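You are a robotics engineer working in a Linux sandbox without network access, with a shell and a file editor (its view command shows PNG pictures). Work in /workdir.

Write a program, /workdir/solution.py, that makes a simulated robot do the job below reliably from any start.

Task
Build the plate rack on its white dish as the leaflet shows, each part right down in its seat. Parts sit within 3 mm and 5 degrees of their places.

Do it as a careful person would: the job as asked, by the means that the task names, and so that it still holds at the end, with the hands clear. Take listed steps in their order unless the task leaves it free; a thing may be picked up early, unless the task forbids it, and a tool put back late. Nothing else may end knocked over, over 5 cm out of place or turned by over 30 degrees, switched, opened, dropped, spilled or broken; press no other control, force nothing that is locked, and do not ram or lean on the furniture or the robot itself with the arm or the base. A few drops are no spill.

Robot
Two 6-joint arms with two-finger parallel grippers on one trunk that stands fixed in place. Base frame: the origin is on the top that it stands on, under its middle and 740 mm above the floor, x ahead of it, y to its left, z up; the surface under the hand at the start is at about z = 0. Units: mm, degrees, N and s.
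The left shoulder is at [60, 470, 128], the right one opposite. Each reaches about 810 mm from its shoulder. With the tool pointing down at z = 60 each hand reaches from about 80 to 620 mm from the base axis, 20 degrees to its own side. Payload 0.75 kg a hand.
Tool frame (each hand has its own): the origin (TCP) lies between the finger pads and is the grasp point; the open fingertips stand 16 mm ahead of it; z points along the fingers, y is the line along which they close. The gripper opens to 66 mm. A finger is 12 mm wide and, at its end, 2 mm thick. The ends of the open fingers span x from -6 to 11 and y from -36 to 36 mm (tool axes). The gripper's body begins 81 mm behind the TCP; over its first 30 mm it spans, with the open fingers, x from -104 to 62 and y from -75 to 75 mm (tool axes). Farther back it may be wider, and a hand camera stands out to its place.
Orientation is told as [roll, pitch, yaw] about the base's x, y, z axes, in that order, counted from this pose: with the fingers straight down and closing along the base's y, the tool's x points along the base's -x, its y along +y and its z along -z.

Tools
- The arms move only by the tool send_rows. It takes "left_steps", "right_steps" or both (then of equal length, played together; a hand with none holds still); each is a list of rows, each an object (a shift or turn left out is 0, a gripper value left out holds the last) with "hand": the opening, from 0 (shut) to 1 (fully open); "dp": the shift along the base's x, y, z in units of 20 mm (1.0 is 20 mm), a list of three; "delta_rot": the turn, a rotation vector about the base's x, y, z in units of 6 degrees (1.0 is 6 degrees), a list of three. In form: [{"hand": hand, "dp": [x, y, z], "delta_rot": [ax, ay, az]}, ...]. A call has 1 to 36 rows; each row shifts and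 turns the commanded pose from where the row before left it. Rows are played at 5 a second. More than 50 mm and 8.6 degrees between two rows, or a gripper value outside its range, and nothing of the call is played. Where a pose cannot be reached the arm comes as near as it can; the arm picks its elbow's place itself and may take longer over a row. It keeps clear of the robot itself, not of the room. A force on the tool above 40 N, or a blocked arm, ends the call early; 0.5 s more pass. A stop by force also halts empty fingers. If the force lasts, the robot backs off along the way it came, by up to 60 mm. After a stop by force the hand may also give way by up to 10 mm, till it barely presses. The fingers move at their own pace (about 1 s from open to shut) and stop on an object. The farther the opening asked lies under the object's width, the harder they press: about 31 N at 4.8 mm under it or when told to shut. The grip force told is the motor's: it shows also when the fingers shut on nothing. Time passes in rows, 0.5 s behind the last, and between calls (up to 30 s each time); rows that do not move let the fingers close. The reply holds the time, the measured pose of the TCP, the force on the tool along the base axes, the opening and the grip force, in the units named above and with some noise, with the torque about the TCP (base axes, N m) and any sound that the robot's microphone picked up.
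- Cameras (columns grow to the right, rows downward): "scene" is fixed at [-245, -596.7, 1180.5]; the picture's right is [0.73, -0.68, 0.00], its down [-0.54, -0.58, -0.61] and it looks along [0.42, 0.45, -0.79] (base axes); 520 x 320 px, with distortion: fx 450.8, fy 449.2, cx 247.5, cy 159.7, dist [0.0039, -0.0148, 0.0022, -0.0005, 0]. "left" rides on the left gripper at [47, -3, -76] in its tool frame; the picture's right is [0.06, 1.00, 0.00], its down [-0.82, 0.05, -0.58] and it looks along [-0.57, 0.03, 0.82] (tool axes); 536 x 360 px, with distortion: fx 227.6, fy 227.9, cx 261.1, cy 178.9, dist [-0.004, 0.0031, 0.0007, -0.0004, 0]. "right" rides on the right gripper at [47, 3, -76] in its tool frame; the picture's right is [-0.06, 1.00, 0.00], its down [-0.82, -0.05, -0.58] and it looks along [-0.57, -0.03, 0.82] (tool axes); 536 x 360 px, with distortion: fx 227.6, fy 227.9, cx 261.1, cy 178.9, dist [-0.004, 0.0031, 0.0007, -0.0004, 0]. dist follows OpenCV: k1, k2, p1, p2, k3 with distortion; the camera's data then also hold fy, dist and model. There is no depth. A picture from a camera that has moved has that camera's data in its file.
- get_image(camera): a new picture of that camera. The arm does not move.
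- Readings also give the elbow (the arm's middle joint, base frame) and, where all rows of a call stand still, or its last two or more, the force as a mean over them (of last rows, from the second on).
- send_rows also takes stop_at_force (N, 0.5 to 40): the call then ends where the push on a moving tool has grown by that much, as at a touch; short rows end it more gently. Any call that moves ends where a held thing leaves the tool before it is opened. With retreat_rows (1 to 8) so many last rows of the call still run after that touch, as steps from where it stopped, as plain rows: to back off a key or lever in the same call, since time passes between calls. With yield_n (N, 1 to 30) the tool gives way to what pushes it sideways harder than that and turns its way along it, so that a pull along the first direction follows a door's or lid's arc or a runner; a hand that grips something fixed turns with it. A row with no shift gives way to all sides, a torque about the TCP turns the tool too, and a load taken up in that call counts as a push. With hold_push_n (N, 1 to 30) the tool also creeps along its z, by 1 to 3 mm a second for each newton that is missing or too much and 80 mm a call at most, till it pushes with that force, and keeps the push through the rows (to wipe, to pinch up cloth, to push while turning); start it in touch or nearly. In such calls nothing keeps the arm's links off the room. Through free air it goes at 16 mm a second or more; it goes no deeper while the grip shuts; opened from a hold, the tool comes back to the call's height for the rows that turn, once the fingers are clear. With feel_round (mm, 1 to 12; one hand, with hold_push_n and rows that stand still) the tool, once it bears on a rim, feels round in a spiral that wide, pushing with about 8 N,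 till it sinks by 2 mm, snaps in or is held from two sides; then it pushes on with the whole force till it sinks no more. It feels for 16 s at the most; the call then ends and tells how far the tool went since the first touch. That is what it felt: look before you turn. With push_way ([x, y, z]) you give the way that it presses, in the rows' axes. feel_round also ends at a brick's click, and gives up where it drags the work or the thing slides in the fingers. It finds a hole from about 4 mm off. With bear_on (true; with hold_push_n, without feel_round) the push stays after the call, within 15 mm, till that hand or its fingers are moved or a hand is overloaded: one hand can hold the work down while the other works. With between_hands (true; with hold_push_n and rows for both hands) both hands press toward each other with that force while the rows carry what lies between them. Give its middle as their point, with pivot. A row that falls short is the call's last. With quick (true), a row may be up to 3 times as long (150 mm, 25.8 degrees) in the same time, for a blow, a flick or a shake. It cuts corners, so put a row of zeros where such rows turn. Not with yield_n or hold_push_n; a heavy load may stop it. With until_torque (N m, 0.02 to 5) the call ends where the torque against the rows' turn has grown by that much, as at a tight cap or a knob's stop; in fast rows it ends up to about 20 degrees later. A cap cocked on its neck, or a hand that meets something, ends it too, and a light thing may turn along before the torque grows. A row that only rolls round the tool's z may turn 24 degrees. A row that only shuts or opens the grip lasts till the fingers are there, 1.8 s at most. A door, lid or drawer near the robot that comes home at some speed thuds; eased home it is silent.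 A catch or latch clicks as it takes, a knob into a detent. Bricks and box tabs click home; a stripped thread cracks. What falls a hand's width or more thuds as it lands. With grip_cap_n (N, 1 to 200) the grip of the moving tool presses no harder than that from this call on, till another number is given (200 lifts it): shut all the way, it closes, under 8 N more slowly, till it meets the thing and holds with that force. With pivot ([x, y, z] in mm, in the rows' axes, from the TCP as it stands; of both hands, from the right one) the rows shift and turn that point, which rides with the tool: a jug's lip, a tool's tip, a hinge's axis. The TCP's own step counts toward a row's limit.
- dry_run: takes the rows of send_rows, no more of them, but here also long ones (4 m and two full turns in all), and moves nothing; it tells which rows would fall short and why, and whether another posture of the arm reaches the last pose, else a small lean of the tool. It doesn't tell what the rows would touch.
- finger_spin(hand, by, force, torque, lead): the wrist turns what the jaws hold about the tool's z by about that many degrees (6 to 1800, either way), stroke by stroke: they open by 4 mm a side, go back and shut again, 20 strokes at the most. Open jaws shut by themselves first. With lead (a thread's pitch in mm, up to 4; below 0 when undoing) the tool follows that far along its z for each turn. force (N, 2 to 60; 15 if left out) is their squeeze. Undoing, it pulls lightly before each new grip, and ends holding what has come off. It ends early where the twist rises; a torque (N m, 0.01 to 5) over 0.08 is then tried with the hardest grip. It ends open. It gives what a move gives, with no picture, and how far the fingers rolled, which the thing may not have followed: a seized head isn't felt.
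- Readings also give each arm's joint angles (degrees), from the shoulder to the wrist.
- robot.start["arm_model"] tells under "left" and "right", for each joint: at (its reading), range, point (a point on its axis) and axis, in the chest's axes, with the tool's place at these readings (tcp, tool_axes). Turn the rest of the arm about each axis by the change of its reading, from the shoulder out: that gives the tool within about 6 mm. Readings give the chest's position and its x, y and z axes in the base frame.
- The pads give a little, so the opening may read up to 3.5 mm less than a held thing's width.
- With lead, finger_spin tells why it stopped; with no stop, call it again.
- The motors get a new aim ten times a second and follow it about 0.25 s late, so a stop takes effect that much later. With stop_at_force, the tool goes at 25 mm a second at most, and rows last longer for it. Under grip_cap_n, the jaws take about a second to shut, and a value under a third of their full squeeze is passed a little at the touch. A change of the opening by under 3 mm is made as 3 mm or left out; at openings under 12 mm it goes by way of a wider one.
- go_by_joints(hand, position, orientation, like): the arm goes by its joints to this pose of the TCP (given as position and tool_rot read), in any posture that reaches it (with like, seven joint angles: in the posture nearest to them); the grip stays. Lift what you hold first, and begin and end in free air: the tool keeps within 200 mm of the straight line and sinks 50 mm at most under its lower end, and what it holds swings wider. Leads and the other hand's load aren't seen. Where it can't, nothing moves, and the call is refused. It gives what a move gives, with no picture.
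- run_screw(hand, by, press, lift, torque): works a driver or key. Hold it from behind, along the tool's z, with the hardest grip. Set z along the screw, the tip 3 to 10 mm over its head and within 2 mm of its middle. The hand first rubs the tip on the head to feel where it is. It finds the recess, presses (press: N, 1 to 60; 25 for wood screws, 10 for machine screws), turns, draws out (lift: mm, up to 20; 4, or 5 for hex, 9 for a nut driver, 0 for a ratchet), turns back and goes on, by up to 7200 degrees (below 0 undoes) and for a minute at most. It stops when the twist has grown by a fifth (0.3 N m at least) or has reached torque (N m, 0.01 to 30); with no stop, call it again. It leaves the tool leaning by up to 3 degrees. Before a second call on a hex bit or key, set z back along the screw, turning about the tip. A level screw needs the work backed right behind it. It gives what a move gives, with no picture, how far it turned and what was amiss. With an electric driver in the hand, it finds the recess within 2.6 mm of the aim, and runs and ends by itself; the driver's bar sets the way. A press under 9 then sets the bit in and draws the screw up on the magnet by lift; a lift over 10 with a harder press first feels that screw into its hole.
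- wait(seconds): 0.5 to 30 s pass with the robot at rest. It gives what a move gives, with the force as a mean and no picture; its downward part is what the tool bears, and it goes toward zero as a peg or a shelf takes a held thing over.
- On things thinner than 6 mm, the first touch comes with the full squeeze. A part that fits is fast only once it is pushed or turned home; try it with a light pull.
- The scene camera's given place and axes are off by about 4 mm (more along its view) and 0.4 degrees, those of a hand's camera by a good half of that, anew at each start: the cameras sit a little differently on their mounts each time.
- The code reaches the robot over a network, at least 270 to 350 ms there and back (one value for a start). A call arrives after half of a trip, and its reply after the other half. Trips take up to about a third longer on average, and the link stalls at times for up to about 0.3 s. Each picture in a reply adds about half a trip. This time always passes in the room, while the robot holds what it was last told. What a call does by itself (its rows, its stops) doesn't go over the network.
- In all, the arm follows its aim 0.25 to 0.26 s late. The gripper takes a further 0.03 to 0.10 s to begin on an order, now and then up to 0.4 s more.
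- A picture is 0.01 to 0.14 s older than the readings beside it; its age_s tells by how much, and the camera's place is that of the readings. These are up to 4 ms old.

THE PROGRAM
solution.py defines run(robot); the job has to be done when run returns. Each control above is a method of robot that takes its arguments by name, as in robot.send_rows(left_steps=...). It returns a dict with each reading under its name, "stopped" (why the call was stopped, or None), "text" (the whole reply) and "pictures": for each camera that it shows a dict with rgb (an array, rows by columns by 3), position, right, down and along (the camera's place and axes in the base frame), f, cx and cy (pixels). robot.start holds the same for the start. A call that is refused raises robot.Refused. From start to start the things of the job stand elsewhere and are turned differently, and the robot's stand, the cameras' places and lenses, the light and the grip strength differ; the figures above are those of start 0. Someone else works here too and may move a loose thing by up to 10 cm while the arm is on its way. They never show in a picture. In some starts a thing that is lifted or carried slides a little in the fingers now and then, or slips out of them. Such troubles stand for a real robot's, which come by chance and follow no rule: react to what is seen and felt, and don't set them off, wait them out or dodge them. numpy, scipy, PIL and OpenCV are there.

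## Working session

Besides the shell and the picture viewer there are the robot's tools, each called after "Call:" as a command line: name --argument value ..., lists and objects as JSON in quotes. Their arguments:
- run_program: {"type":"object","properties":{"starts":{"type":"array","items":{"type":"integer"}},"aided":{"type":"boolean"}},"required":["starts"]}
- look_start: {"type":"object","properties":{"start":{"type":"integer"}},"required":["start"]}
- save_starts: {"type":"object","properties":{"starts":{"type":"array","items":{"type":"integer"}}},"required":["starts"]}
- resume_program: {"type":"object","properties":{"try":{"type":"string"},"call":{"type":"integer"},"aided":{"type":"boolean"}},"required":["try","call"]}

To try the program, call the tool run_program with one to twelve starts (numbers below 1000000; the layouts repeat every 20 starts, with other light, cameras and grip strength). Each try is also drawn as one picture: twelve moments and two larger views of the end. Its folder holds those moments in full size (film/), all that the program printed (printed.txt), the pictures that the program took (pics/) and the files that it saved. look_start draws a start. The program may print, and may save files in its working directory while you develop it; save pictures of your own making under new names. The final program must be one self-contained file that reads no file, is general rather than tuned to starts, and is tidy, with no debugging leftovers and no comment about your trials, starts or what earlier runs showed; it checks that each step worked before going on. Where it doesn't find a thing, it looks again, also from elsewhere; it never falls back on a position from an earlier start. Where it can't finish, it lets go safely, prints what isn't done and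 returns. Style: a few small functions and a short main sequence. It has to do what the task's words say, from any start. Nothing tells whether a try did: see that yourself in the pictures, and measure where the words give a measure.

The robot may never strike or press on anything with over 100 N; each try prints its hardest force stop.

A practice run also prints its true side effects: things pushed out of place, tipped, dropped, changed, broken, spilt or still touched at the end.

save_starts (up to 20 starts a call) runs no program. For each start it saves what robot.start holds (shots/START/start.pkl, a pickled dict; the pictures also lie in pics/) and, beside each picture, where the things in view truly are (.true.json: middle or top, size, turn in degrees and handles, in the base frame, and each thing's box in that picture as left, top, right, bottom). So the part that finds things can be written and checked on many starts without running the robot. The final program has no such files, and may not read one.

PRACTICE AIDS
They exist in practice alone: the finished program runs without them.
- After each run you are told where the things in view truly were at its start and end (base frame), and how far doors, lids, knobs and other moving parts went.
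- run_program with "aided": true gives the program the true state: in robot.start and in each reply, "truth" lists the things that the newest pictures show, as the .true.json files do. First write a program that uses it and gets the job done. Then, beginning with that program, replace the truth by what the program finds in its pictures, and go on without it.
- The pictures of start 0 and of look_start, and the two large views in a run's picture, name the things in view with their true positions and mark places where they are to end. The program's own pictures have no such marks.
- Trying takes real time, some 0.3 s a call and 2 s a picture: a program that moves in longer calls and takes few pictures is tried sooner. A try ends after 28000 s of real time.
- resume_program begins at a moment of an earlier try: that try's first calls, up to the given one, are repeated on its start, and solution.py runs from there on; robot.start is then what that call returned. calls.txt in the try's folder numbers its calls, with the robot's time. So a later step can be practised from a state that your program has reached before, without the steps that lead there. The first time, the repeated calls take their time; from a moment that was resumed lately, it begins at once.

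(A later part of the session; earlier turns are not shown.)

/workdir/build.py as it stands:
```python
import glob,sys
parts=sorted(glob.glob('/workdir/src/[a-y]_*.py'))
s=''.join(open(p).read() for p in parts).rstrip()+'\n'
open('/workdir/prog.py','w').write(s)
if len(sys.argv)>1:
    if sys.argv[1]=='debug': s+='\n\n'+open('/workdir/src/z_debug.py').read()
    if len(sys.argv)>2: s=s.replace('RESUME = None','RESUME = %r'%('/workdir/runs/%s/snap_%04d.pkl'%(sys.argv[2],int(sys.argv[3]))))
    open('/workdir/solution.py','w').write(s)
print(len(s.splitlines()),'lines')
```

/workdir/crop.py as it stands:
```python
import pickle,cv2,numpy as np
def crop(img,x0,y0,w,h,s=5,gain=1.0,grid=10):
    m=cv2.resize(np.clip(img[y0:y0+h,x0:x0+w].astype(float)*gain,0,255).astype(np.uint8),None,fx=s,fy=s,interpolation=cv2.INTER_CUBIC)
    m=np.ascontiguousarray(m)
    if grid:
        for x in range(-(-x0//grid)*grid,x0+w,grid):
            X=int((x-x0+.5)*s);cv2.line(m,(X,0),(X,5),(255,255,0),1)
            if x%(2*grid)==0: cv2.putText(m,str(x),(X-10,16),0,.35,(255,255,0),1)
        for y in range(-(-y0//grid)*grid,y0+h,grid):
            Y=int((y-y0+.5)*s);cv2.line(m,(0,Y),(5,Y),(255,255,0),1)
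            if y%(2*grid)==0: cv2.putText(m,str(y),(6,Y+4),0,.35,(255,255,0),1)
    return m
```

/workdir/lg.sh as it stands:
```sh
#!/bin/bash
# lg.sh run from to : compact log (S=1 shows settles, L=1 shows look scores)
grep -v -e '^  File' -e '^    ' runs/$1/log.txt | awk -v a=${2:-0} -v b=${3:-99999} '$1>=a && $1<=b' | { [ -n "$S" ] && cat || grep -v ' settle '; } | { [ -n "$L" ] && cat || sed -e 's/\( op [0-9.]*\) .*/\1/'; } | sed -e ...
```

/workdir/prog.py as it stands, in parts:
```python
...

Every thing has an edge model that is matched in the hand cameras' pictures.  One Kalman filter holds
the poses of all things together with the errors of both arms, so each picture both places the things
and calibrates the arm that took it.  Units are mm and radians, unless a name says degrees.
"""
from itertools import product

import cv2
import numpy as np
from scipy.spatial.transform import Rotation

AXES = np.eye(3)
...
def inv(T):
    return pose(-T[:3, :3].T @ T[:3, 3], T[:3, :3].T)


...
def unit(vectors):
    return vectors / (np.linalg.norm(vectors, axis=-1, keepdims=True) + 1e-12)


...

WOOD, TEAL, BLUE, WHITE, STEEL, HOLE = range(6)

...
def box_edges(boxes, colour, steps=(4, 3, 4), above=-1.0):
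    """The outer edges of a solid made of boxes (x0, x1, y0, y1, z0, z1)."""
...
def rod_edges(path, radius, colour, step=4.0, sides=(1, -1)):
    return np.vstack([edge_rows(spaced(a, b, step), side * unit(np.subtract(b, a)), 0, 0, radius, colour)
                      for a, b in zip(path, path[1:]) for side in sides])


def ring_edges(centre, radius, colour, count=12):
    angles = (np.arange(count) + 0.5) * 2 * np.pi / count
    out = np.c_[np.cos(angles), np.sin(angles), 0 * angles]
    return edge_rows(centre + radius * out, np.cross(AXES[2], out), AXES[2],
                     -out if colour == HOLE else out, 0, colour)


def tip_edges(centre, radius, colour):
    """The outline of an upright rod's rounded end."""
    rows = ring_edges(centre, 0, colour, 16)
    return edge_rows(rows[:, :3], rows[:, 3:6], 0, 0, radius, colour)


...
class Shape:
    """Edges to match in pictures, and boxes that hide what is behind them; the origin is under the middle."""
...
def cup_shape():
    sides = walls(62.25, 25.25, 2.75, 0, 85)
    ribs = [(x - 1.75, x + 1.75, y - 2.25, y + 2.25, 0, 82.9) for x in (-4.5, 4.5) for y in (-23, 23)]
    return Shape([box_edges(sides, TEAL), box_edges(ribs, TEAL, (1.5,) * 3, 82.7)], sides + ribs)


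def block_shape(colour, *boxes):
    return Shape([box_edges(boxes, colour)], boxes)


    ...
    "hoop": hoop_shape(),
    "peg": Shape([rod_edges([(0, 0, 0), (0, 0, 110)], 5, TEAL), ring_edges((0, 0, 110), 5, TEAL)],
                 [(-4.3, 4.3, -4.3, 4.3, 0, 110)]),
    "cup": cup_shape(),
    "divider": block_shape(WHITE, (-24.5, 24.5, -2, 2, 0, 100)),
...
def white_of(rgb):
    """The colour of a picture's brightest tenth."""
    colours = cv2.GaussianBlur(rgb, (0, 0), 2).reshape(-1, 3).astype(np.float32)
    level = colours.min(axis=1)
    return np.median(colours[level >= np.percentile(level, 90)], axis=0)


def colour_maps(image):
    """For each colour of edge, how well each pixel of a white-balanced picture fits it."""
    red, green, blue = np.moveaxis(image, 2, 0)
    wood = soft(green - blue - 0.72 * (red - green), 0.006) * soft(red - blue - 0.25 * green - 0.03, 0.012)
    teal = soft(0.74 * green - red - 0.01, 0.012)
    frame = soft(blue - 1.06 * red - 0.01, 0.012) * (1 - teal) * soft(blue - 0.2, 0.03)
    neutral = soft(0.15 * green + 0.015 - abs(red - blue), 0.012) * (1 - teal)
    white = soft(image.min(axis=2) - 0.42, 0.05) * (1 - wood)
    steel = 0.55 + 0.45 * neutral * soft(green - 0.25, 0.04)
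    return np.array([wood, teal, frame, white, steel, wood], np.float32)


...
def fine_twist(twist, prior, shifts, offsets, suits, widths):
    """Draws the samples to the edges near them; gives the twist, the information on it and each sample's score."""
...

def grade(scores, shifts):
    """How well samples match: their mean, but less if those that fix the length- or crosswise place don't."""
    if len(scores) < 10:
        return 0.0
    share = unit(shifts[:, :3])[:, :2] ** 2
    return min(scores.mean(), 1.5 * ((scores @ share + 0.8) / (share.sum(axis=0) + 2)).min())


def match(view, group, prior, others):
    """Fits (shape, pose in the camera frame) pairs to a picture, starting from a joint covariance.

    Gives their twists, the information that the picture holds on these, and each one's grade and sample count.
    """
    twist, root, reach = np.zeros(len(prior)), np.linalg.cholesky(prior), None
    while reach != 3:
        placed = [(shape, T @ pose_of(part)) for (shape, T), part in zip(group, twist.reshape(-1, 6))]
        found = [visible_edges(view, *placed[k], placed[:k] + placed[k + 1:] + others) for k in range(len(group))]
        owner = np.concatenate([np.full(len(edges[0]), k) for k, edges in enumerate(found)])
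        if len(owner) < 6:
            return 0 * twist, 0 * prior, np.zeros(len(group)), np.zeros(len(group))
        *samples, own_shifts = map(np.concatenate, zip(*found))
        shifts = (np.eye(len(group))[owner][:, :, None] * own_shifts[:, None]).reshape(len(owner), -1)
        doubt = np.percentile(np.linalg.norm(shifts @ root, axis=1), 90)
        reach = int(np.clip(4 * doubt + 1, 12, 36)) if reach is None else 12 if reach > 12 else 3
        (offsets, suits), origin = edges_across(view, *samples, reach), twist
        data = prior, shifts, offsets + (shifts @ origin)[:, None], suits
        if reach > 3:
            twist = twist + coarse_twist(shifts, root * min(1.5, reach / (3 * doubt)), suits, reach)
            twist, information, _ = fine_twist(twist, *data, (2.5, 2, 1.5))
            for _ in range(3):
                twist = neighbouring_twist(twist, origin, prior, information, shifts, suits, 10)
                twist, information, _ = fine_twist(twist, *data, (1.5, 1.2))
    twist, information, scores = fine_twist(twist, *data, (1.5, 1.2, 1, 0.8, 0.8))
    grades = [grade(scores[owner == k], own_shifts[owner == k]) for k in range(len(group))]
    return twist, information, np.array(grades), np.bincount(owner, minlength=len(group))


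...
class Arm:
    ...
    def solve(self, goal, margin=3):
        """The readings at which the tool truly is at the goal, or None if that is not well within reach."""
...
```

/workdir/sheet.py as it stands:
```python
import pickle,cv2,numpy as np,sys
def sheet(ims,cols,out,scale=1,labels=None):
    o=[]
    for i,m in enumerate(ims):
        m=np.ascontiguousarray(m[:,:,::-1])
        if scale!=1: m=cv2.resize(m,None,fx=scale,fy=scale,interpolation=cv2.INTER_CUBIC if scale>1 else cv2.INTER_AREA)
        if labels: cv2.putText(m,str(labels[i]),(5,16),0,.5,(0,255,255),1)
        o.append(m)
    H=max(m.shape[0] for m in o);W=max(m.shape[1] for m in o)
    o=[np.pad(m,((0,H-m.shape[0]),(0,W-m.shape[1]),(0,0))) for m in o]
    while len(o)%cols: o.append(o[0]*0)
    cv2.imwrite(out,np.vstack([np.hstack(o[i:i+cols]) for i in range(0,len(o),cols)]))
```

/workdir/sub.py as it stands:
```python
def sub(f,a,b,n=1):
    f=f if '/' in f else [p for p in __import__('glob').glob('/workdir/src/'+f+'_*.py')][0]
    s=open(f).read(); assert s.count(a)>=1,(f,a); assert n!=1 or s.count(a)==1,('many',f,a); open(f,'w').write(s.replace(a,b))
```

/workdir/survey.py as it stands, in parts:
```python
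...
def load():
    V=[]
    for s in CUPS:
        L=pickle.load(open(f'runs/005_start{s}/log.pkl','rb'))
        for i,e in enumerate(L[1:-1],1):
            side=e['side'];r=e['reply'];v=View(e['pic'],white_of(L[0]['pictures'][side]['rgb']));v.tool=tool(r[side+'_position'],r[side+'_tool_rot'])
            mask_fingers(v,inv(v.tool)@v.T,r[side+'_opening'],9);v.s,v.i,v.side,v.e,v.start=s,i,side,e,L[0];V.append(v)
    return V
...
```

```bash
cd /workdir; ./lg.sh 015_start7 262 275 ; ./lg.sh 015_start7 340 353; echo; ./lg.sh 015_start7 428 630
```

```text
262 589 look l [304.7 22.2 183.2 -152.5 -0.1 -179.4] op 4.5  hoop held [0.6 44.2 89.3 -152.5 0.1 -179.9] dish: [2 24.2 67.1 0.1 -0.1 0.8] true [307 24 132] yaw -89.0 tilt 0 err [0.5 0.1 0.5]
265 594 look l [304.1 23.3 175.1 -152.5 -0.1 -179.3] op 4.5  hoop held [0.7 44 88.9 -152.5 0.1 -179.9] dish: [1.5 25.1 59.4 -0 -0.1 0.8] true [307 24 124] yaw -89.0 tilt 0 err [-0.1 1.1 0.8]
268 599 look l [303.8 22.8 165.6 -152.4 -0.2 -179.6] op 4.5  hoop held [0.7 44.1 88 -152.4 0 -179.8] dish: [1.1 25 50.6 0.1 -0 0.4] true [306 24 115] yaw -90.0 tilt 0 err [0.6 0.9 1 ]
268 599 entered [0.1 0.6 13.3] 20.5
269 604 lowered [0.1 -1.8 0.7]
270 604 look l [303.6 20.7 152.3 -152 -0.1 -179.4] op 2.8  hoop held [0.6 44.5 85.5 -152.1 0.2 -179.9] dish: [1.3 23.5 39.4 -0.1 -0.1 0.8] true [306 24 103] yaw -89.0 tilt 1 err [0.6 -0.5 1.7]
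270 604 after lower [1.1 2.1]
270 604 > let_go
274 612 > confirm
275 612 look l [304.9 42.3 196.1 -151.8 -0.1 -179.3] op 66.1  hoop [302.7 14.6 56.1 -1.7 -0 1 ] dish: [1.1 18.2 39.6 -1.7 -0.1 1.2] true [306 23 103] yaw -89.0 tilt 2 err [0.5 -3.3 1.9]
275 612 confirm 6.7 2.2
275 612 TROUBLE in confirm the hoop is 6.7 mm beside and 2.2 mm above its seat
275 612 === fill 6 hoop
275 612 > pick
340 736 look l [303.2 53.8 194.9 -152.7 -0.1 -179.8] op 2.8  hoop held [0.1 43.5 87.4 -152.8 0.2 -179.9] dish: [2 55.1 80.7 -0.1 -0.2 0.3] true [307 54 144] yaw -90.0 tilt 0 err [0.3 1.2 2 ]
342 739 look l [301.4 52.3 182.3 -152.9 -0.2 -179.5] op 2.8  hoop held [0.2 43.3 87 -152.9 0.1 -179.8] dish: [0 53.8 68.6 -0.1 -0.1 0.4] true [305 53 132] yaw -90.0 tilt 0 err [0.5 0.8 1.9]
344 742 look l [303.8 52.7 176 -153.2 -0.2 -179.2] op 2.8  hoop held [0.1 43 86.5 -153 0.1 -179.6] dish: [1.5 54.5 62.8 0.2 -0.1 0.5] true [307 53 126] yaw -89.0 tilt 0 err [-0.1 1.4 2.2]
346 746 look l [303.9 53 161.7 -153.3 -0.3 -179.1] op 2.8  hoop held [0.3 43.2 86 -152.9 -0 -179.5] dish: [1 55.2 48.9 0.4 0.1 0.6] true [307 53 112] yaw -89.0 tilt 0 err [-0.4 1.8 2.2]
346 746 entered [0.1 0.9 11.3] 20.5
347 750 lowered [0.2 -3.4 2.7]
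348 750 look l [303.8 51.2 152.5 -152 0 -179.2] op 2.5  hoop held [0.7 44.7 83.1 -151.9 -0.3 -179.5] dish: [1.3 53.1 41.5 0.2 -0 0.3] true [307 52 103] yaw -90.0 tilt 2 err [-0.2 0.9 3.9]
348 750 after lower [1.3 4 ]
348 750 > let_go
352 759 > confirm
353 759 look l [305.4 75.5 194.7 -151.8 0.1 -178.7] op 66.1  hoop [303.8 48.4 57.5 -0.2 0.1 -0.8] dish: [1.3 49.1 41 -0.2 0 -0.7] true [307 51 103] yaw -90.0 tilt 4 err [-0.2 -1.8 3.3]
353 759 confirm 6.1 3.5
353 759 TROUBLE in confirm the hoop is 6.1 mm beside and 3.5 mm above its seat
353 759 === fill 7 hoop
353 759 > pick

430 917 look r [455 -245.1 174.5 -179.7 -0.2 -150.3] op 65.8  peg [454.3 -245 19.5 -0 0.3 89.5] dish: [146.1 -240.8 3 -0.1 0.2 90 ] true [451 -239 75] yaw -90.0 tilt 0 err [0.6 -1.6 -1 ]
433 922 look r [453.4 -243.8 150.5 -179.5 -0.4 -150.6] op 24.6  peg [454.1 -244.5 19.4 0.1 0.1 89.5] dish: [146 -240.5 3 0 0 90 ] true [451 -239 75] yaw -90.0 tilt 0 err [0.5 -1.5 -1 ]
435 925 look r [453.8 -245.1 116 -179.9 -0.1 -150.5] op 24.6  peg [453.9 -244.1 19.4 0.2 -0 89.5] dish: [145.9 -240.2 3 0.2 -0.1 90 ] true [451 -239 75] yaw -90.0 tilt 0 err [0.5 -1.3 -1 ]
438 931 look r [453.7 -245 161.3 179.8 -0 -150.5] op 8.7  peg held [-0.8 0.3 95.9 -179.9 -0.2 180 ] dish: [145.9 -240.3 49.1 0.3 0.1 30 ] true [451 -239 121] yaw -90.0 tilt 0 err [0.6 -1.4 -1 ]
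438 931 > insert
440 937 look r [229.3 -65.1 182.1 -179.9 0 -120.7] op 8.7  peg held [-1.5 0.2 96.2 -180 -0 180 ] dish: [-79.7 -61.8 69.4 -0.2 -0.1 59.7] true [226 -63 142] yaw -60.0 tilt 0 err [-0.4 1.2 -1.6]
443 942 look r [230.1 -64.7 170.2 -179.8 -0.5 -120.2] op 8.7  peg held [-1.2 0.2 96.2 -180 -0.2 180 ] dish: [-79.5 -62.4 57.5 -0.2 0.6 60.2] true [226 -63 130] yaw -60.0 tilt 0 err [0.1 1.1 -1.5]
445 944 look r [231 -64.7 165 179.9 -0.1 -120.6] op 8.7  peg held [-0.9 0.2 96.2 -180 -0.3 -180 ] dish: [-78.8 -62 52.3 0 0.3 59.9] true [227 -62 125] yaw -60.0 tilt 0 err [-0.1 0.3 -1.7]
448 950 look r [230.4 -63.9 149.5 -179.8 0.1 -120.5] op 8.7  peg held [-0.9 0.1 96.4 -180 -0.4 -180 ] dish: [-78.8 -61 36.6 -0.3 0.2 59.9] true [227 -61 109] yaw -60.0 tilt 0 err [-0.4 0.2 -1.4]
448 950 entered [0.1 -0 15.6] 25.0
449 954 lowered [1.8 5 1.1]
450 954 look r [231.7 -60.5 134.8 -179.9 1.1 -120.5] op 8.7  peg held [0.4 -0.4 94.5 179.7 -2 -180 ] dish: [-77.1 -57.6 23.9 -0.4 0.8 60 ] true [228 -59 97] yaw -61.0 tilt 2 err [0.5 2.3 -2.1]
450 954 after lower [3.9 2.8]
450 954 > let_go
454 963 > confirm
455 963 look r [232.5 -62.1 178.9 -180 1.1 -120.4] op 66.1  peg [232.5 -61.3 40.9 0.1 -0.6 59.6] dish: [-78 -59.2 24.5 0 -0.7 60 ] true [227 -61 97] yaw -60.0 tilt 0 err [0.2 1.2 -1.5]
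455 963 confirm 2.0 3.4
455 963 > pick
458 977 look l [230.3 -50.9 189.4 -179.3 10.4 119.8] op 65.8  peg [233.3 -66.4 38 -0.7 0.2 -0.6] dish: [-78.2 -64.2 21.6 -0.6 0.1 -0.1] true [227 -61 97] yaw -60.0 tilt 0 err [0.4 -2.6 -4.4]
461 983 look l [232.1 -61 171.1 -179.3 10.5 119.7] op 24.4  peg [233.5 -66.2 38.2 -0.5 0 -0.6] dish: [-78 -64 21.7 -0.5 -0 -0.1] true [227 -61 97] yaw -60.0 tilt 0 err [0.5 -2.5 -4.3]
464 988 look l [234.1 -64.7 132.3 -179.9 10.2 119.4] op 24.4  peg [233.7 -66 39 -0.2 -0.1 -0.7] dish: [-77.9 -63.7 22.6 -0.1 -0.1 -0.1] true [227 -61 97] yaw -60.0 tilt 0 err [0.5 -2.6 -3.5]
468 996 look l [234.4 -65.5 183.9 -179.8 10.5 118.9] op 8.7  peg held [16.9 -0.4 95.7 179.8 -10.1 -180 ] dish: [-77.5 -64.3 70.3 -0.3 -0.4 -60.6] true [227 -61 144] yaw -61.0 tilt 0 err [1 -2.9 -2.7]
468 996 > insert
468 996 TROUBLE in insert no free way for the left arm
468 996 > let_go
472 1006 === fill 10 peg
472 1006 > pick
474 1013 look l [235.9 -45.9 238.9 -179.5 20.5 89.1] op 65.8  peg [236 -65.2 88.5 -3.9 2 -61.4] dish: [-75.6 -63 72 -3.9 2 -60.9] true [233 -66 105] yaw -57.0 tilt 10 err [1.1 3.2 37.9]
477 1018 look l [248.5 -52.9 219.3 -175.3 20.2 90.2] op 24.4  peg [236.6 -67.2 88.1 -4.5 3.4 -61.5] dish: [-75.1 -64.9 71.7 -4.4 3.4 -61 ] true [233 -66 105] yaw -57.0 tilt 10 err [2.7 0.4 37.4]
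480 1023 look l [247.6 -68.1 183.4 -173.9 19.2 90.2] op 24.4  peg [236.8 -67 88 -4.9 4.1 -61.6] dish: [-75 -64.7 71.6 -4.8 4.1 -61 ] true [233 -66 105] yaw -57.0 tilt 10 err [3.4 0.1 37.3]
481 1026 TROUBLE in pick the fingers shut to 0.0 mm on the peg
481 1026 === fill 11 peg
481 1026 > pick
484 1036 look l [247.2 -53.3 240.5 -175 15.9 120.4] op 65.5  peg [236.4 -67.9 87.4 -3.5 6.4 -61.8] dish: [-75.6 -65.5 71 -3.4 6.4 -61.2] true [233 -66 105] yaw -57.0 tilt 10 err [2.7 -3.3 36.6]
487 1041 look l [245.8 -65.5 218.2 -176.5 13.4 119.6] op 24.1  peg [237 -68.6 86.9 -3.1 6.9 -61.8] dish: [-75.2 -66.2 70.5 -3 6.9 -61.2] true [233 -66 105] yaw -57.0 tilt 10 err [3 -4.6 36 ]
489 1045 look l [249.1 -77 179.3 -177 12.9 119.6] op 24.1  peg [237.3 -68.3 85 -2.9 6.7 -61.8] dish: [-75.4 -65.8 68.6 -2.9 6.7 -61.2] true [233 -66 105] yaw -57.0 tilt 10 err [2.6 -4.2 34.1]
491 1050 TROUBLE in pick the fingers shut to 0.0 mm on the peg
491 1050 === fill 11 peg
491 1050 > pick
494 1070 look r [243 -95.8 234.9 172.1 20.7 -124.7] op 66.1  peg [236.6 -66.8 84.5 -2.9 8.4 -62 ] dish: [-76.3 -64.2 68.1 -2.9 8.4 -61.4] true [233 -66 105] yaw -57.0 tilt 10 err [2.4 -3.9 33.4]
497 1075 look r [244.3 -92.1 214 170.7 21.1 -125.3] op 24.9  peg [236.6 -66.7 84.4 -3 8.9 -62 ] dish: [-76.4 -63.9 68 -2.9 8.9 -61.4] true [233 -66 105] yaw -57.0 tilt 10 err [2.6 -4 33.2]
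499 1078 look r [248.5 -77.7 176.7 170.1 21.6 -125.3] op 24.9  peg [236.6 -66.8 84.4 -3.1 9.2 -62.1] dish: [-76.4 -63.8 67.9 -3 9.2 -61.5] true [233 -66 105] yaw -57.0 tilt 10 err [2.8 -4.1 33.1]
502 1084 look r [248.1 -77.3 220.9 170 21.8 -125.1] op 8.4  peg held [29.8 0 88.4 179.9 -18.8 180 ] dish: [-74.9 -61.7 112.6 9.2 -3.3 58.7] true [233 -67 151] yaw -57.0 tilt 9 err [3.4 -1.9 31.8]
502 1084 > insert
504 1091 look r [239.5 -63.4 185.1 179.2 19.3 149.1] op 8.7  peg held [21.1 -7.3 89.1 175.1 -9.3 179.6] dish: [-68.5 -70.4 77.4 -4.2 -10 -29.8] true [220 -60 116] yaw -144.0 tilt 12 err [10.7 -2.2 31.5]
508 1099 look r [237.9 -66.5 167.4 175.2 9.2 148.3] op 8.4  peg held [26.3 -0.7 85.2 178.9 -12.4 179.3] dish: [-82.5 -51.6 62.9 3.6 3 -29.4] true [216 -48 99] yaw -146.0 tilt 19 err [7.8 -8 34.7]
511 1104 look r [239.4 -68.1 156.3 179 12.7 148.4] op 8.7  peg held [36.3 -0.3 85.6 179.9 -20.8 178.7] dish: [-87.3 -55.4 48.4 0.6 8.1 -29.4] true [215 -53 88] yaw -147.0 tilt 20 err [9.6 -6.7 30.9]
514 1110 look r [244.4 -68.7 148 179.2 21.2 147.2] op 8.7  peg held [46.4 -1.6 85.5 179.5 -26.4 178.4] dish: [-79.3 -59.2 35.1 -0.2 5.2 -30.4] true [216 -53 83] yaw -149.0 tilt 27 err [14.6 -8.5 22.8]
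514 1110 entered [-0.2 1.6 14 ] 25.0
515 1114 lowered [0.6 0.3 -4.5]
516 1114 look r [237.5 -66 129.6 178.6 26.1 147.3] op 8.7  peg held [59.9 -1.4 82 -179.9 -34.4 178 ] dish: [-90.1 -52.8 13.1 0.5 8.2 -29.7] true [209 -48 67] yaw -149.0 tilt 32 err [12.9 -9.2 16.6]
516 1114 after lower [13.6 -7.9]
516 1114 > let_go
520 1122 > confirm
521 1122 look r [221.2 -56.8 168.9 178.4 26.1 146.9] op 66.1  peg [223.1 -56.8 29.1 0.3 8.2 -30.2] dish: [-90.1 -53.6 12.7 0.4 8.2 -29.6] true [175 -29 27] yaw 92.0 tilt 65 err [47 -28.8 56.1]
521 1122 TROUBLE in confirm the peg is not seen where it should be
521 1122 === fill 12 peg
521 1122 > pick
523 1137 look r [456.9 -296.3 172.5 179.7 -0.1 -150.7] op 66.1  peg [456.6 -294.6 19.3 0.1 0.1 89.4] dish: [145.8 -289.2 3 -0 0.1 90 ] true [451 -287 75] yaw -90.0 tilt 0 err [0.2 -2.1 -1 ]
527 1144 look r [455.9 -293.8 152.6 -180 -0.2 -150.8] op 24.4  peg [456.6 -294.4 19.2 0.2 -0.1 89.4] dish: [145.7 -289.1 3 0.1 -0.1 90 ] true [451 -287 75] yaw -90.0 tilt 0 err [0.3 -2.2 -1 ]
530 1149 look r [458.4 -294.5 115.9 179.8 0.1 -150.6] op 24.4  peg [456.6 -294.2 19.1 0.3 -0.2 89.4] dish: [145.6 -288.9 2.9 0.2 -0.3 90 ] true [451 -287 75] yaw -90.0 tilt 0 err [0.3 -2.1 -1.1]
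534 1157 look r [456.7 -295.8 155.9 179.5 -0.6 -150.7] op 8.7  peg held [-1 0.3 92.8 -179.9 -0.3 180 ] dish: [145.2 -289.6 46.9 0.6 0.8 29.9] true [451 -287 119] yaw -91.0 tilt 1 err [0.7 -2.7 -1.1]
534 1157 > insert
536 1162 look r [391.9 -66.2 176 -179.3 0.5 -120.5] op 8.7  peg held [-1.2 0.3 93.5 -179.9 -0.6 180 ] dish: [80.2 -60.4 66.3 -0.6 0 60 ] true [386 -60 139] yaw -61.0 tilt 1 err [-0.8 -0.1 -1.7]
539 1166 look r [393.4 -68.1 167.2 -179.7 0.7 -120.7] op 8.7  peg held [-1.2 0.2 93.8 -179.9 -0.7 180 ] dish: [81.5 -61.6 57.2 -0.3 -0.1 59.8] true [387 -61 130] yaw -61.0 tilt 0 err [-0.3 -0.5 -1.8]
541 1169 look r [393.6 -68.1 164.2 -180 0.9 -120.8] op 8.7  peg held [-1.4 0.2 93.9 -179.9 -0.7 180 ] dish: [81.5 -61 54.1 0 -0.3 59.7] true [387 -61 126] yaw -62.0 tilt 0 err [-0.1 -0.2 -0.9]
547 1180 look r [392.8 -68.9 152.6 -179.9 1 -120.7] op 8.7  peg held [-1.2 0.1 94 -180 -0.8 180 ] dish: [80.9 -61.8 42.5 -0.2 -0.3 59.9] true [386 -62 115] yaw -61.0 tilt 1 err [0.2 0 -1.5]
547 1180 entered [0.1 -0.8 21.4] 25.0
548 1185 lowered [1.2 3.7 2.7]
549 1185 look r [393.7 -65.8 134.1 -179.7 1.7 -120.6] op 8.7  peg held [1.1 -0 93.1 179.9 -2.5 -180 ] dish: [81.6 -59.9 24.9 -0.4 0.8 59.9] true [387 -60 97] yaw -62.0 tilt 1 err [0.1 0.9 -1.1]
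549 1185 after lower [1.4 3.7]
549 1185 > let_go
553 1194 > confirm
554 1194 look r [392.5 -66.6 178.2 -179.7 1.7 -120.3] op 65.8  peg [394.8 -64.6 40.7 -0.1 -0.3 59.5] dish: [81.4 -60 24.5 -0.2 -0.4 60.1] true [386 -61 97] yaw -62.0 tilt 0 err [0.6 0.8 -1.5]
554 1194 confirm 1.2 3.3
554 1194 === fill 13 peg
554 1194 > pick
556 1205 look r [454.7 -389.9 174.1 -179.9 0.4 179.2] op 65.8  peg [455.8 -390 19 -0 -0.1 89.3] dish: [145.8 -384.6 2.8 -0.1 -0.1 89.9] true [451 -383 75] yaw -90.0 tilt 0 err [0.2 -1.7 -1.2]
559 1210 look r [455.2 -389.8 151.7 -179.9 -0.3 179.4] op 24.4  peg [455.7 -389.9 19 -0 -0.1 89.3] dish: [145.7 -384.5 2.8 -0.1 -0.2 89.9] true [451 -383 75] yaw -90.0 tilt 0 err [0.1 -1.7 -1.2]
561 1213 look r [454.3 -389.9 114.5 179.9 -0.4 179.5] op 24.4  peg [455.7 -389.9 18.8 0 -0.1 89.3] dish: [145.7 -384.5 2.6 -0 -0.2 89.9] true [451 -383 75] yaw -90.0 tilt 0 err [0.2 -1.7 -1.4]
567 1225 look r [456.5 -387.9 159 179.8 0.3 179.3] op 8.7  peg held [0.7 -0.6 96.1 179.7 -0.7 -180 ] dish: [146.2 -382.8 46.7 -0.2 0.3 -0 ] true [452 -381 119] yaw -90.0 tilt 0 err [0 -1.6 -1.3]
567 1225 > insert
570 1236 look r [235.1 -64.7 184 179.1 0.7 -30.8] op 8.7  peg held [0.1 -1 96.3 179.4 -0.4 -180 ] dish: [-79.8 -61.4 71.3 0.3 -0.3 149.8] true [226 -61 142] yaw 60.0 tilt 1 err [0.1 -0.3 0.3]
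572 1240 look r [236 -64.6 170.4 179.4 0.2 -30.6] op 8.7  peg held [0.1 -1 96.3 179.4 -0.4 -180 ] dish: [-77.9 -61.2 57.7 0 0.2 150 ] true [228 -61 128] yaw 60.0 tilt 0 err [-0.5 -0.1 0.7]
572 1240 TROUBLE in insert the peg is not seen where it should be
572 1240 > let_go
576 1248 === fill 13 peg
576 1248 > pick
578 1259 look r [234.2 -64.3 229.9 -179.7 -0.1 -120.3] op 66.1  peg [234.8 -65 73.6 0.3 0.1 149.4] dish: [-78.8 -61.7 57.2 0.2 0.2 150 ] true [227 -61 97] yaw 43.0 tilt 0 err [-0.3 -0.5 31.2]
578 1259 TROUBLE in pick the peg is not seen where it should be
578 1259 === fill 14 cup
578 1259 > pick
580 1266 look r [376 -326.7 144.1 179.8 0.3 -87.8] op 66.1  cup [376.3 -325.8 15.4 0.1 -0.2 92.3] dish: [66.9 -320.6 -0.9 -0 -0.2 93 ] true [372 -320 59] yaw 3.0 tilt 0 err [0.4 -0.8 -1.4]
583 1271 look r [376.1 -327.2 123.3 -179.9 0.3 -87.8] op 66.1  cup [375.7 -326.1 15.7 0.2 -0.2 92.2] dish: [66.8 -320.7 -0.7 0.1 -0.2 92.9] true [372 -320 59] yaw 3.0 tilt 0 err [0.4 -0.9 -1.2]
585 1274 look r [375.3 -326.5 91.7 -180 0.3 -87.8] op 66.1  cup [375.4 -326.2 15.6 0.2 -0.2 92.2] dish: [66.7 -320.7 -0.7 0.1 -0.2 92.9] true [372 -320 59] yaw 3.0 tilt 0 err [0.3 -0.9 -1.2]
588 1280 look r [375.2 -325.8 136.6 179.9 0.2 -88.2] op 55.4  cup held [-0.2 0.4 75.3 -179.8 -0 -179.9] dish: [65.9 -320 44.9 0.2 -0.2 92.5] true [371 -319 104] yaw 3.0 tilt 0 err [0.5 -1.1 -0.6]
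588 1280 > insert
590 1288 look r [312.7 -139.1 127.2 -179.5 -0.3 179.4] op 55.4  cup held [-0.1 0.1 75.4 180 -0.1 -180 ] dish: [1.2 -135.1 35.5 -0.5 0.3 0.1] true [307 -134 94] yaw -90.0 tilt 0 err [-0.1 -0.8 0 ]
592 1291 look r [310.8 -137.6 118.4 -179.7 -0.1 179.5] op 55.4  cup held [-0 0 75.4 180 -0.1 -179.9] dish: [-0.4 -133.4 26.7 -0.3 0.1 0.2] true [305 -133 85] yaw -90.0 tilt 0 err [0.1 -0.2 0.2]
594 1293 look r [309.9 -137.7 108.4 -180 0.1 179.1] op 55.4  cup held [-0 0 75.4 180 -0.1 -179.9] dish: [-1.1 -133.2 16.7 -0 -0.2 -0.2] true [305 -133 75] yaw -90.0 tilt 0 err [-0.7 -0.2 0.2]
597 1301 lowered [0.7 -0.5 0.3]
598 1301 look r [311 -138.5 97.7 179.8 0.4 179.4] op 55.4  cup held [0.8 -0.3 75.3 179.8 -0.7 -179.9] dish: [-0.5 -133.9 6 0 0.3 0 ] true [306 -133 64] yaw -90.0 tilt 0 err [-0.8 -0.9 0.5]
598 1301 after lower [0.9 0.4]
598 1301 > let_go
601 1308 > confirm
602 1308 look r [309.9 -140.7 141.8 179.9 0.4 -179.8] op 66.1  cup [311.9 -138.1 22.2 0.1 -0.4 -0.8] dish: [0.8 -133.5 5.8 0.1 -0.5 0 ] true [306 -133 65] yaw -90.0 tilt 0 err [-0.1 -0.6 -0.7]
602 1308 confirm 0.9 0.3
602 1308 === fill 15 divider
602 1308 > pick
604 1316 look r [309.4 -371.1 160.4 175.8 0 -90.7] op 66.1  divider [299.9 -371.1 15.7 4 0.5 85.2] dish: [-8.3 -366.6 -0.7 3.9 0.5 85.9] true [301 -366 66] yaw -90.0 tilt 6 err [-0.3 -0.5 -0.8]
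607 1321 look r [309.5 -370.8 139 175.6 -0.5 -94.7] op 19.9  divider [300.1 -371.2 15.7 3.9 0.5 84.9] dish: [-8.2 -366.7 -0.7 3.8 0.5 85.6] true [301 -366 66] yaw -90.0 tilt 6 err [-0.4 -0.5 -0.8]
609 1325 look r [307.5 -371.1 112.7 176 -0.4 -95.1] op 19.9  divider [300.4 -371.1 15.7 3.6 0.6 84.3] dish: [-8 -366.7 -0.7 3.6 0.5 85 ] true [301 -366 66] yaw -90.0 tilt 6 err [-0.4 -0.5 -0.8]
612 1330 look r [307.2 -370.4 158.3 176.3 -0.7 -94.1] op 3.1  divider held [-1 0.5 97 -179.7 0.4 180 ] dish: [-8.1 -365.8 45.1 3.9 0.3 86.6] true [300 -365 112] yaw -93.0 tilt 3 err [0.9 -0.7 -1 ]
612 1330 > insert
614 1335 look r [313.4 -139.9 227.1 -179.7 -0.7 -91.1] op 3.1  divider held [-0.6 0.2 97.1 -179.9 0.2 -179.9] dish: [2.1 -136 113.6 -0.3 0.5 89.5] true [307 -136 180] yaw -91.0 tilt 1 err [0.3 0.4 -0.4]
616 1338 look r [312.2 -138.4 215.7 -179.7 -0.4 -90.7] op 3.1  divider held [-0.6 0.2 96.8 -179.9 0.3 -179.9] dish: [0.8 -133.9 102.6 -0.3 0.1 89.9] true [306 -134 168] yaw -90.0 tilt 1 err [0.1 0.2 0.6]
620 1344 look r [312.4 -138.4 208.6 -179.9 -0.1 -90.7] op 3.1  divider held [-0.6 0.2 96.8 -179.9 0.3 -179.9] dish: [0.7 -133.5 95.5 -0.1 -0.2 89.9] true [306 -133 161] yaw -90.0 tilt 1 err [0.2 -0.6 0.5]
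622 1348 look r [311.7 -138.5 196.1 -179.9 -0.6 -90.7] op 3.1  divider held [0.5 0.4 96.8 -179.8 -0.4 -179.8] dish: [-0 -135.5 83 -0 0.9 89.9] true [306 -134 149] yaw -90.0 tilt 0 err [-0.6 -0.7 -0 ]
622 1348 entered [-2.1 0.1 73.8] 82.0
623 1357 lowered [1 0.1 0.9]
624 1357 look r [312.3 -137.8 122.8 -179.4 0.6 -90.6] op 3.1  divider held [3.4 0.5 96.4 -179.8 -2.2 -179.8] dish: [1.3 -135.6 10 -0.5 1.6 90 ] true [306 -133 76] yaw -90.0 tilt 0 err [0.4 -1.3 -0 ]
624 1357 after lower [2.5 1.4]
624 1357 > let_go
628 1366 > confirm
629 1366 look r [310 -141 169.1 -179.1 0.8 -90.5] op 66.1  divider [312 -140.6 27.3 -0.2 1.6 89.3] dish: [0.6 -136.1 11 -0.3 1.6 90 ] true [306 -133 76] yaw -90.0 tilt 0 err [-0.1 -1.8 1 ]
629 1366 confirm 2.8 2.3
```

```bash
cd /workdir; cat > mont.py <<'E'
import sys,cv2,numpy as np
run=sys.argv[1];ims=[cv2.imread(f'/workdir/runs/{run}/ov_{int(n):04d}.jpg') for n in sys.argv[2:]]
k=2 if len(ims)<=4 else 3
ims+=[0*ims[0]]*(-len(ims)%k)
m=np.vstack([np.hstack(ims[i:i+k]) for i in range(0,len(ims),k)])
s=min(1,1500/m.shape[1]);cv2.imwrite('/workdir/v/m.jpg',cv2.resize(m,None,fx=s,fy=s,interpolation=cv2.INTER_AREA),[1,90])
E
python mont.py 015_start7 435 445 572 620
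```

```text
(no output)
```

View /workdir/v/m.jpg

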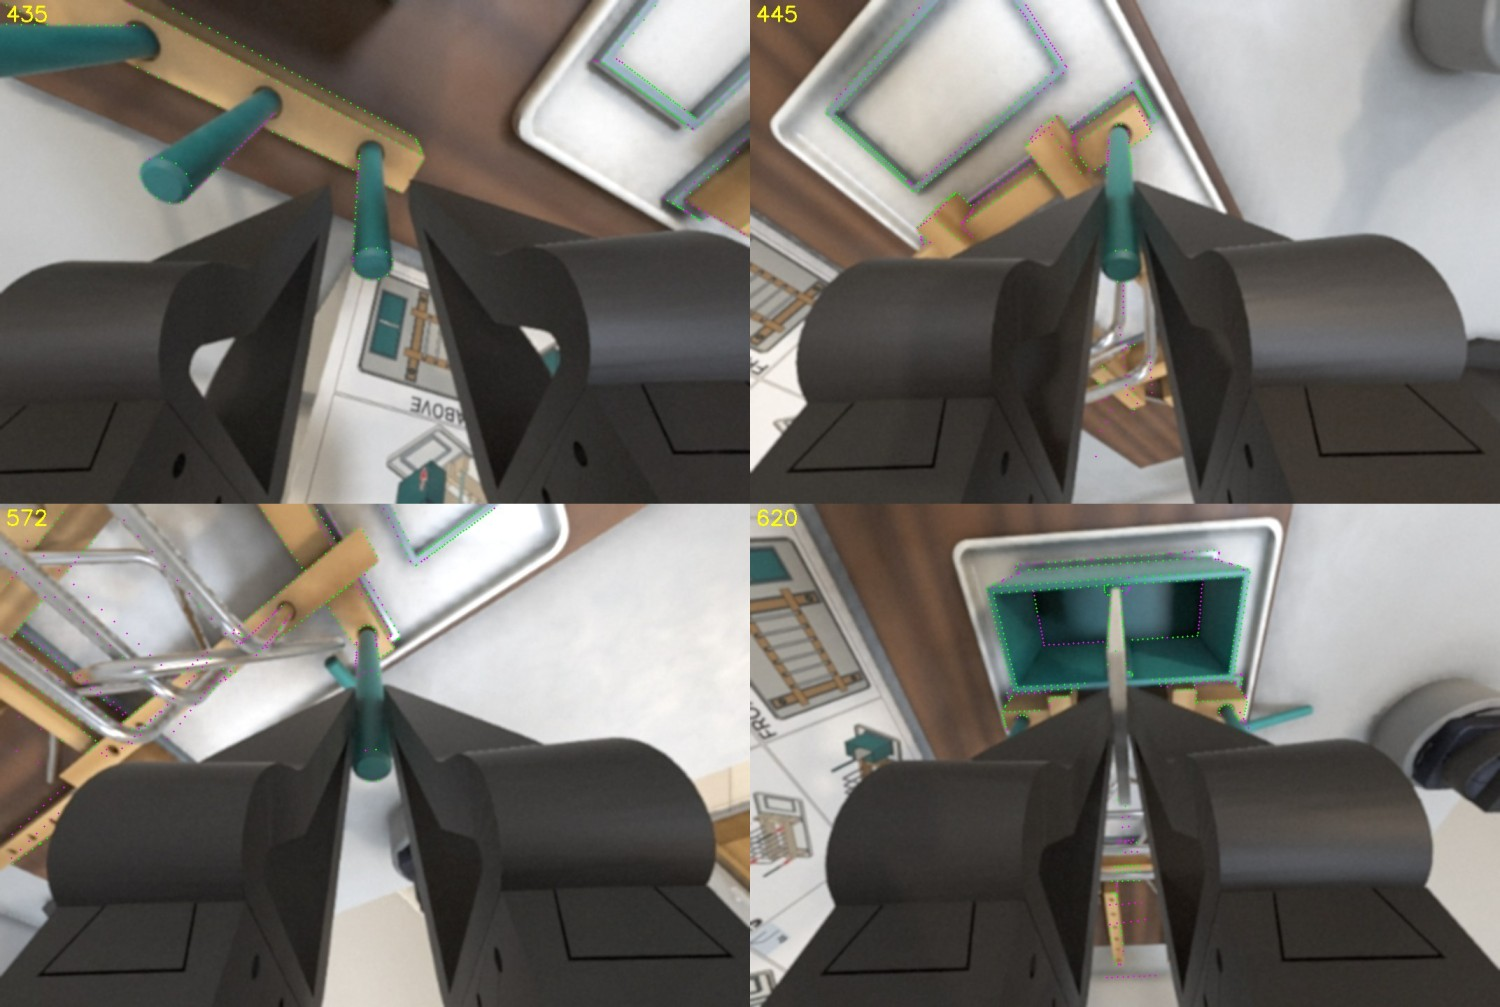

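```bash
cd /workdir
ls runs/015_start7/pics | head -3; cat viz.py | head -40; python - <<'E'
import pickle,glob,cv2,numpy as np
L=pickle.load(open('runs/015_start7/rec.pkl','rb'))
idx=[i for i,(n,kw,o) in enumerate(L,135) if n=='get_image']
fs=sorted(glob.glob('runs/015_start7/pics/*.png'));print(len(idx),len(fs),fs[:6])
E
```

```text
161_right.json
161_right.png
165_left.json
from prog import *
from sheet import sheet
np.set_printoptions(suppress=True,linewidth=200,precision=2)
def overlay(scene,view,s=2,things=None):
    m=cv2.resize(np.clip(view.image**.8*230,0,255).astype(np.uint8),None,fx=s,fy=s,interpolation=cv2.INTER_CUBIC)
    C=inv(view.camera());placed={t:(t.shape,C@t.world()) for t in scene.known()};out={}
    for t in things or placed:
        e=visible_edges(view,*placed[t],[p for k,p in placed.items() if k is not t])
        if len(e[0])<1: continue
        off,su=edges_across(view,*e[:4],3);q=(su*np.exp(-.5*(off/.8)**2)).max(1);out[t]=(len(q),q.mean())
        for (u,w),c in zip(e[0],q): cv2.circle(m,(int((u+.5)*s),int((w+.5)*s)),1 if s>=2 else 0,(0,255,0) if c>.2 else (255,0,255),-1)
    return m,out
def show(T): return np.r_[T[:3,3],Rotation.from_matrix(T[:3,:3]).as_euler('xyz',degrees=True)].round(1)
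165 166 ['runs/015_start7/pics/161_right.png', 'runs/015_start7/pics/165_left.png', 'runs/015_start7/pics/168_left.png', 'runs/015_start7/pics/170_left.png', 'runs/015_start7/pics/174_left.png', 'runs/015_start7/pics/176_left.png']
```

```bash
cd /workdir; cat > raw.py <<'E'
import pickle,glob,cv2,numpy as np
def pics(run,first=1):
    L=pickle.load(open(f'/workdir/runs/{run}/rec.pkl','rb'))
    idx=[i for i,(n,kw,o) in enumerate(L,first) if n=='get_image']
    fs=sorted(glob.glob(f'/workdir/runs/{run}/pics/*.png'),key=lambda f:int(f.split('/')[-1].split('_')[0]))
    return dict(zip(idx,fs[-len(idx):])),dict(enumerate(L,first))
E
python - <<'E'
from raw import *
from crop import crop
from prog import white_of
np.set_printoptions(precision=2,suppress=True)
P,L=pics('015_start7',135)
ims=[]
for n in (438,445,541,572):
    im=cv2.imread(P[n])[:,:,::-1];w=white_of(im);ims.append(crop(im,235,70,60,140,s=5))
    print(n,[ (im[v,264].astype(float)/w).round(2).tolist() for v in (98,108,118,128,150)])
cv2.imwrite('v/tip.png',np.hstack(ims)[:,:,::-1])
E
```

```text
438 [[0.22, 0.48, 0.48], [0.21, 0.48, 0.48], [0.2, 0.48, 0.48], [0.18, 0.46, 0.46], [0.09, 0.25, 0.23]]
445 [[0.37, 0.65, 0.62], [0.34, 0.63, 0.6], [0.33, 0.61, 0.58], [0.29, 0.56, 0.54], [0.2, 0.42, 0.38]]
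541 [[0.34, 0.55, 0.53], [0.31, 0.55, 0.54], [0.29, 0.54, 0.53], [0.27, 0.5, 0.48], [0.17, 0.32, 0.31]]
572 [[0.3, 0.42, 0.4], [0.27, 0.42, 0.4], [0.25, 0.4, 0.39], [0.22, 0.38, 0.38], [0.15, 0.23, 0.22]]
```

View /workdir/v/tip.png

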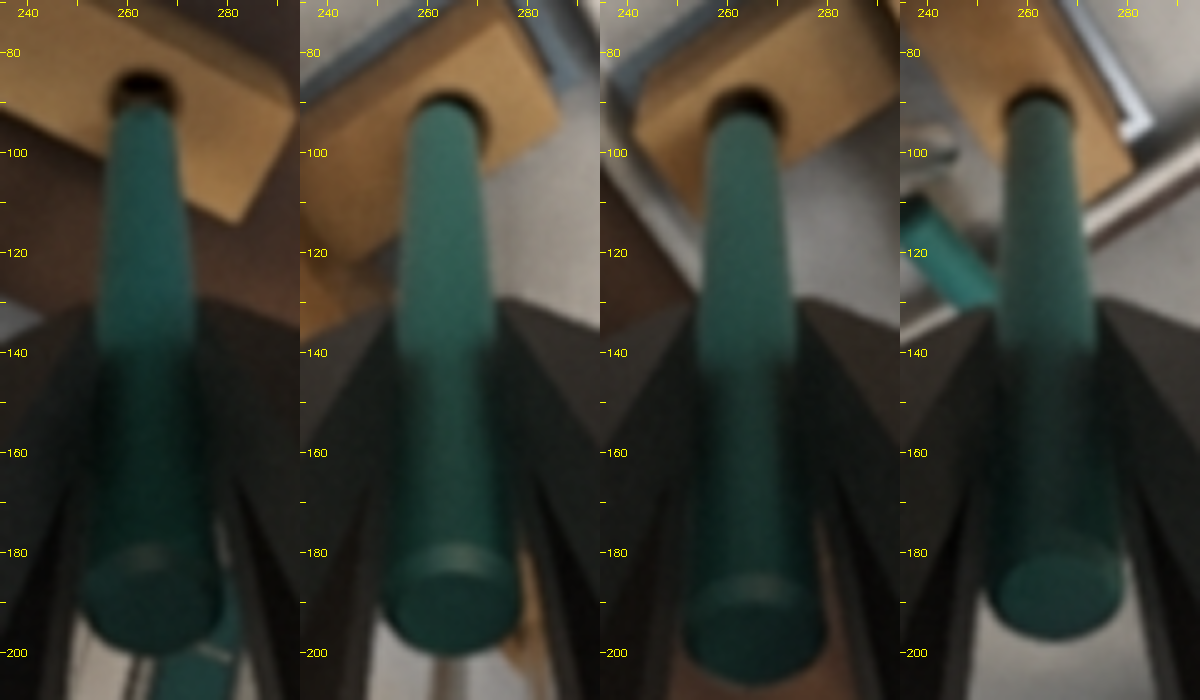

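```bash
cd /workdir; python - <<'E'
from sub import sub
sub('b','WOOD, TEAL, BLUE, WHITE, STEEL, HOLE = range(6)','WOOD, TEAL, PALE_TEAL, BLUE, WHITE, STEEL, HOLE = range(7)')
sub('b','def ring_edges(centre, radius, colour, count=12):','def ring_edges(centre, radius, colour, up=1, count=12):')
sub('b','np.cross(AXES[2], out), AXES[2],\n','np.cross(AXES[2], out), up * AXES[2],\n')
sub('b','ring_edges(centre, 0, colour, 16)','ring_edges(centre, 0, colour, count=16)')
sub('b','''    return Shape([box_edges(sides, TEAL), box''','''    sides.append((-62.25, 62.25, -25.25, 25.25, 0, 3.5))
    return Shape([box_edges(sides, TEAL), box''')
sub('b','''def block_shape(''','''def peg_shape():
    ends = [ring_edges((0, 0, z), 4.8, PALE_TEAL, up, 20) for z, up in ((0.6, -1), (109.4, 1))]
    return Shape([rod_edges([(0, 0, 0), (0, 0, 110)], 5, PALE_TEAL)] + ends, [(-4, 4, -4, 4, 0, 110)])


def block_shape(''')
sub('b','''    "peg": Shape([rod_edges([(0, 0, 0), (0, 0, 110)], 5, TEAL), ring_edges((0, 0, 110), 5, TEAL)],
                 [(-4.3, 4.3, -4.3, 4.3, 0, 110)]),
''','''    "peg": peg_shape(),
''')
sub('c','''    frame = soft(''','''    pale_teal = soft(0.9 * green - red - 0.005, 0.012)
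    frame = soft(''')
sub('c','[wood, teal, frame,','[wood, teal, pale_teal, frame,')
sub('c','''    """How well samples match: their mean, but less if those that fix the length- or crosswise place don't."""''',
'''    """How well samples match: their mean, but less if those that fix the place along one of the axes don't."""''')
sub('c','''    share = unit(shifts[:, :3])[:, :2] ** 2
''','''    share = unit(shifts[:, :3]) ** 2
    share /= share.max(axis=0) + 0.01
''')
sub('c','''    twist, information, scores = fine_twist(twist, *data, (1.5, 1.2, 1, 0.8, 0.8))
''','''    twist, information, scores = last_twist(twist, *data, np.eye(len(group))[owner])
''')
sub('c','''def grade(''','''def last_twist(twist, prior, shifts, offsets, suits, owners):
    """Like fine_twist, but light and blur may make each thing's outline seem a little swollen or shrunk."""
    size, swell = len(twist), EDGE_BIAS ** 2 * np.eye(owners.shape[1])
    twist, full, scores = fine_twist(np.r_[twist, 0 * owners[0]], block_diag(prior, swell), np.c_[shifts, owners],
                                     offsets, suits, (1.5, 1.2, 1, 0.8, 0.8))
    shared = full[:size, size:] @ np.linalg.solve(full[size:, size:] + np.linalg.inv(swell), full[size:, :size])
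    return twist[:size], full[:size, :size] - shared, scores


def grade(''')
sub('c','''pictures

def soft''','''pictures

EDGE_BIAS = 0.5


def soft''')
sub('a','from scipy.spatial','from scipy.linalg import block_diag\nfrom scipy.spatial')
E
cat t5.py; export OMP_NUM_THREADS=1; python build.py; (timeout 500 python t5.py 7 > v/o7.txt &  timeout 500 python t5.py 0 > v/o0.txt; wait); cat v/o7.txt v/o0.txt | cut -c1-150
```

```text
from t_det import *
import json,glob,os
NAMES = dict(bar='cross bar', rail='long rail', hoop='plate hoop', peg='glass peg', cup='cutlery cup', divider='cup divider')
def truth(s):
    return json.load(open(f'shots/{s}/pics/000_scene.true.json'))['things']
def errors(sc,s):
    tr=truth(s);D=at(305.6,-.7,16)@inv(sc.things[0].T);o={}
    for t in sc.known():
        if t.kind in NAMES:
            c=apply(D@t.world(),t.shape.size*(0,0,.5));o.setdefault(t.kind,[]).append(min((c-x['centre'] for x in tr if x['name']==NAMES[t.kind]),key=np.linalg.norm))
    return ' '.join('%s %s'%(k,' '.join('%.1f,%.1f,%.1f'%tuple(e) for e in (v if k in('bar','rail') else [np.mean(v,0)])))+('(%.1f)'%np.abs(v-np.mean(v,0)).max() if len(v)>2 else '') for k,v in o.items())
_lp=prog.likely_poses
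if __name__=='__main__':
  for s in map(int,sys.argv[1:]):
    sc,views=setup(s);it=iter(views);prog.view_from=lambda *a: next(it)
    fn=f'v/lp{s}.pkl';C=pickle.load(open(fn,'rb')) if os.path.exists(fn) else {};cnt={}
    def lp(view,shape,att,free,count=3):
        k=(views.index(view),len(shape.edges));cnt[k]=cnt.get(k,0)+1;k+=(cnt[k],)
        if k not in C: C[k]=[(a,inv(view.camera())@T) for a,T in _lp(view,shape,att,free,count)]
        return [(a,view.camera()@T) for a,T in C[k]]
    prog.likely_poses=lp
    t0=time.time();survey(sc);print('start',s,round(time.time()-t0),'lost',[t.kind for t in sc.things if t.lost],errors(sc,s),flush=True)
    pickle.dump(sc,open(f'v/sc{s}.pkl','wb'));pickle.dump(C,open(fn,'wb'))
1221 lines
start 7 50 lost [] cup -0.4,-0.4,-1.1 rail 0.7,-0.4,-0.6 0.5,-0.5,-0.5 bar 0.7,0.3,0.9 0.7,0.3,1.7 hoop -0.7,0.4,0.5(1.3) peg -0.1,-1.0,0.0(0.3) divid
start 0 41 lost [] cup -0.8,-0.7,-0.5 rail 0.7,-1.0,0.2 0.7,-1.0,0.0 bar 1.0,0.5,1.6 0.2,0.2,1.2 hoop -0.9,0.5,0.3(1.3) peg -0.1,-1.2,0.0(0.2) divider
```

```bash
cd /workdir; ls runs/015_start7/film; python - <<'E'
import cv2,glob,numpy as np
fs=sorted(glob.glob('runs/015_start7/film/*'));im=[cv2.imread(f) for f in fs];print([i.shape for i in im])
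E
```

```text
00_0s.png
01_45s.png
02_106s.png
03_161s.png
04_243s.png
05_346s.png
06_431s.png
07_604s.png
08_834s.png
09_1091s.png
10_1210s.png
11_1373s.png
[(400, 640, 3), (400, 640, 3), (400, 640, 3), (400, 640, 3), (400, 640, 3), (400, 640, 3), (400, 640, 3), (400, 640, 3), (400, 640, 3), (400, 640, 3), (400, 640, 3), (400, 640, 3)]
```

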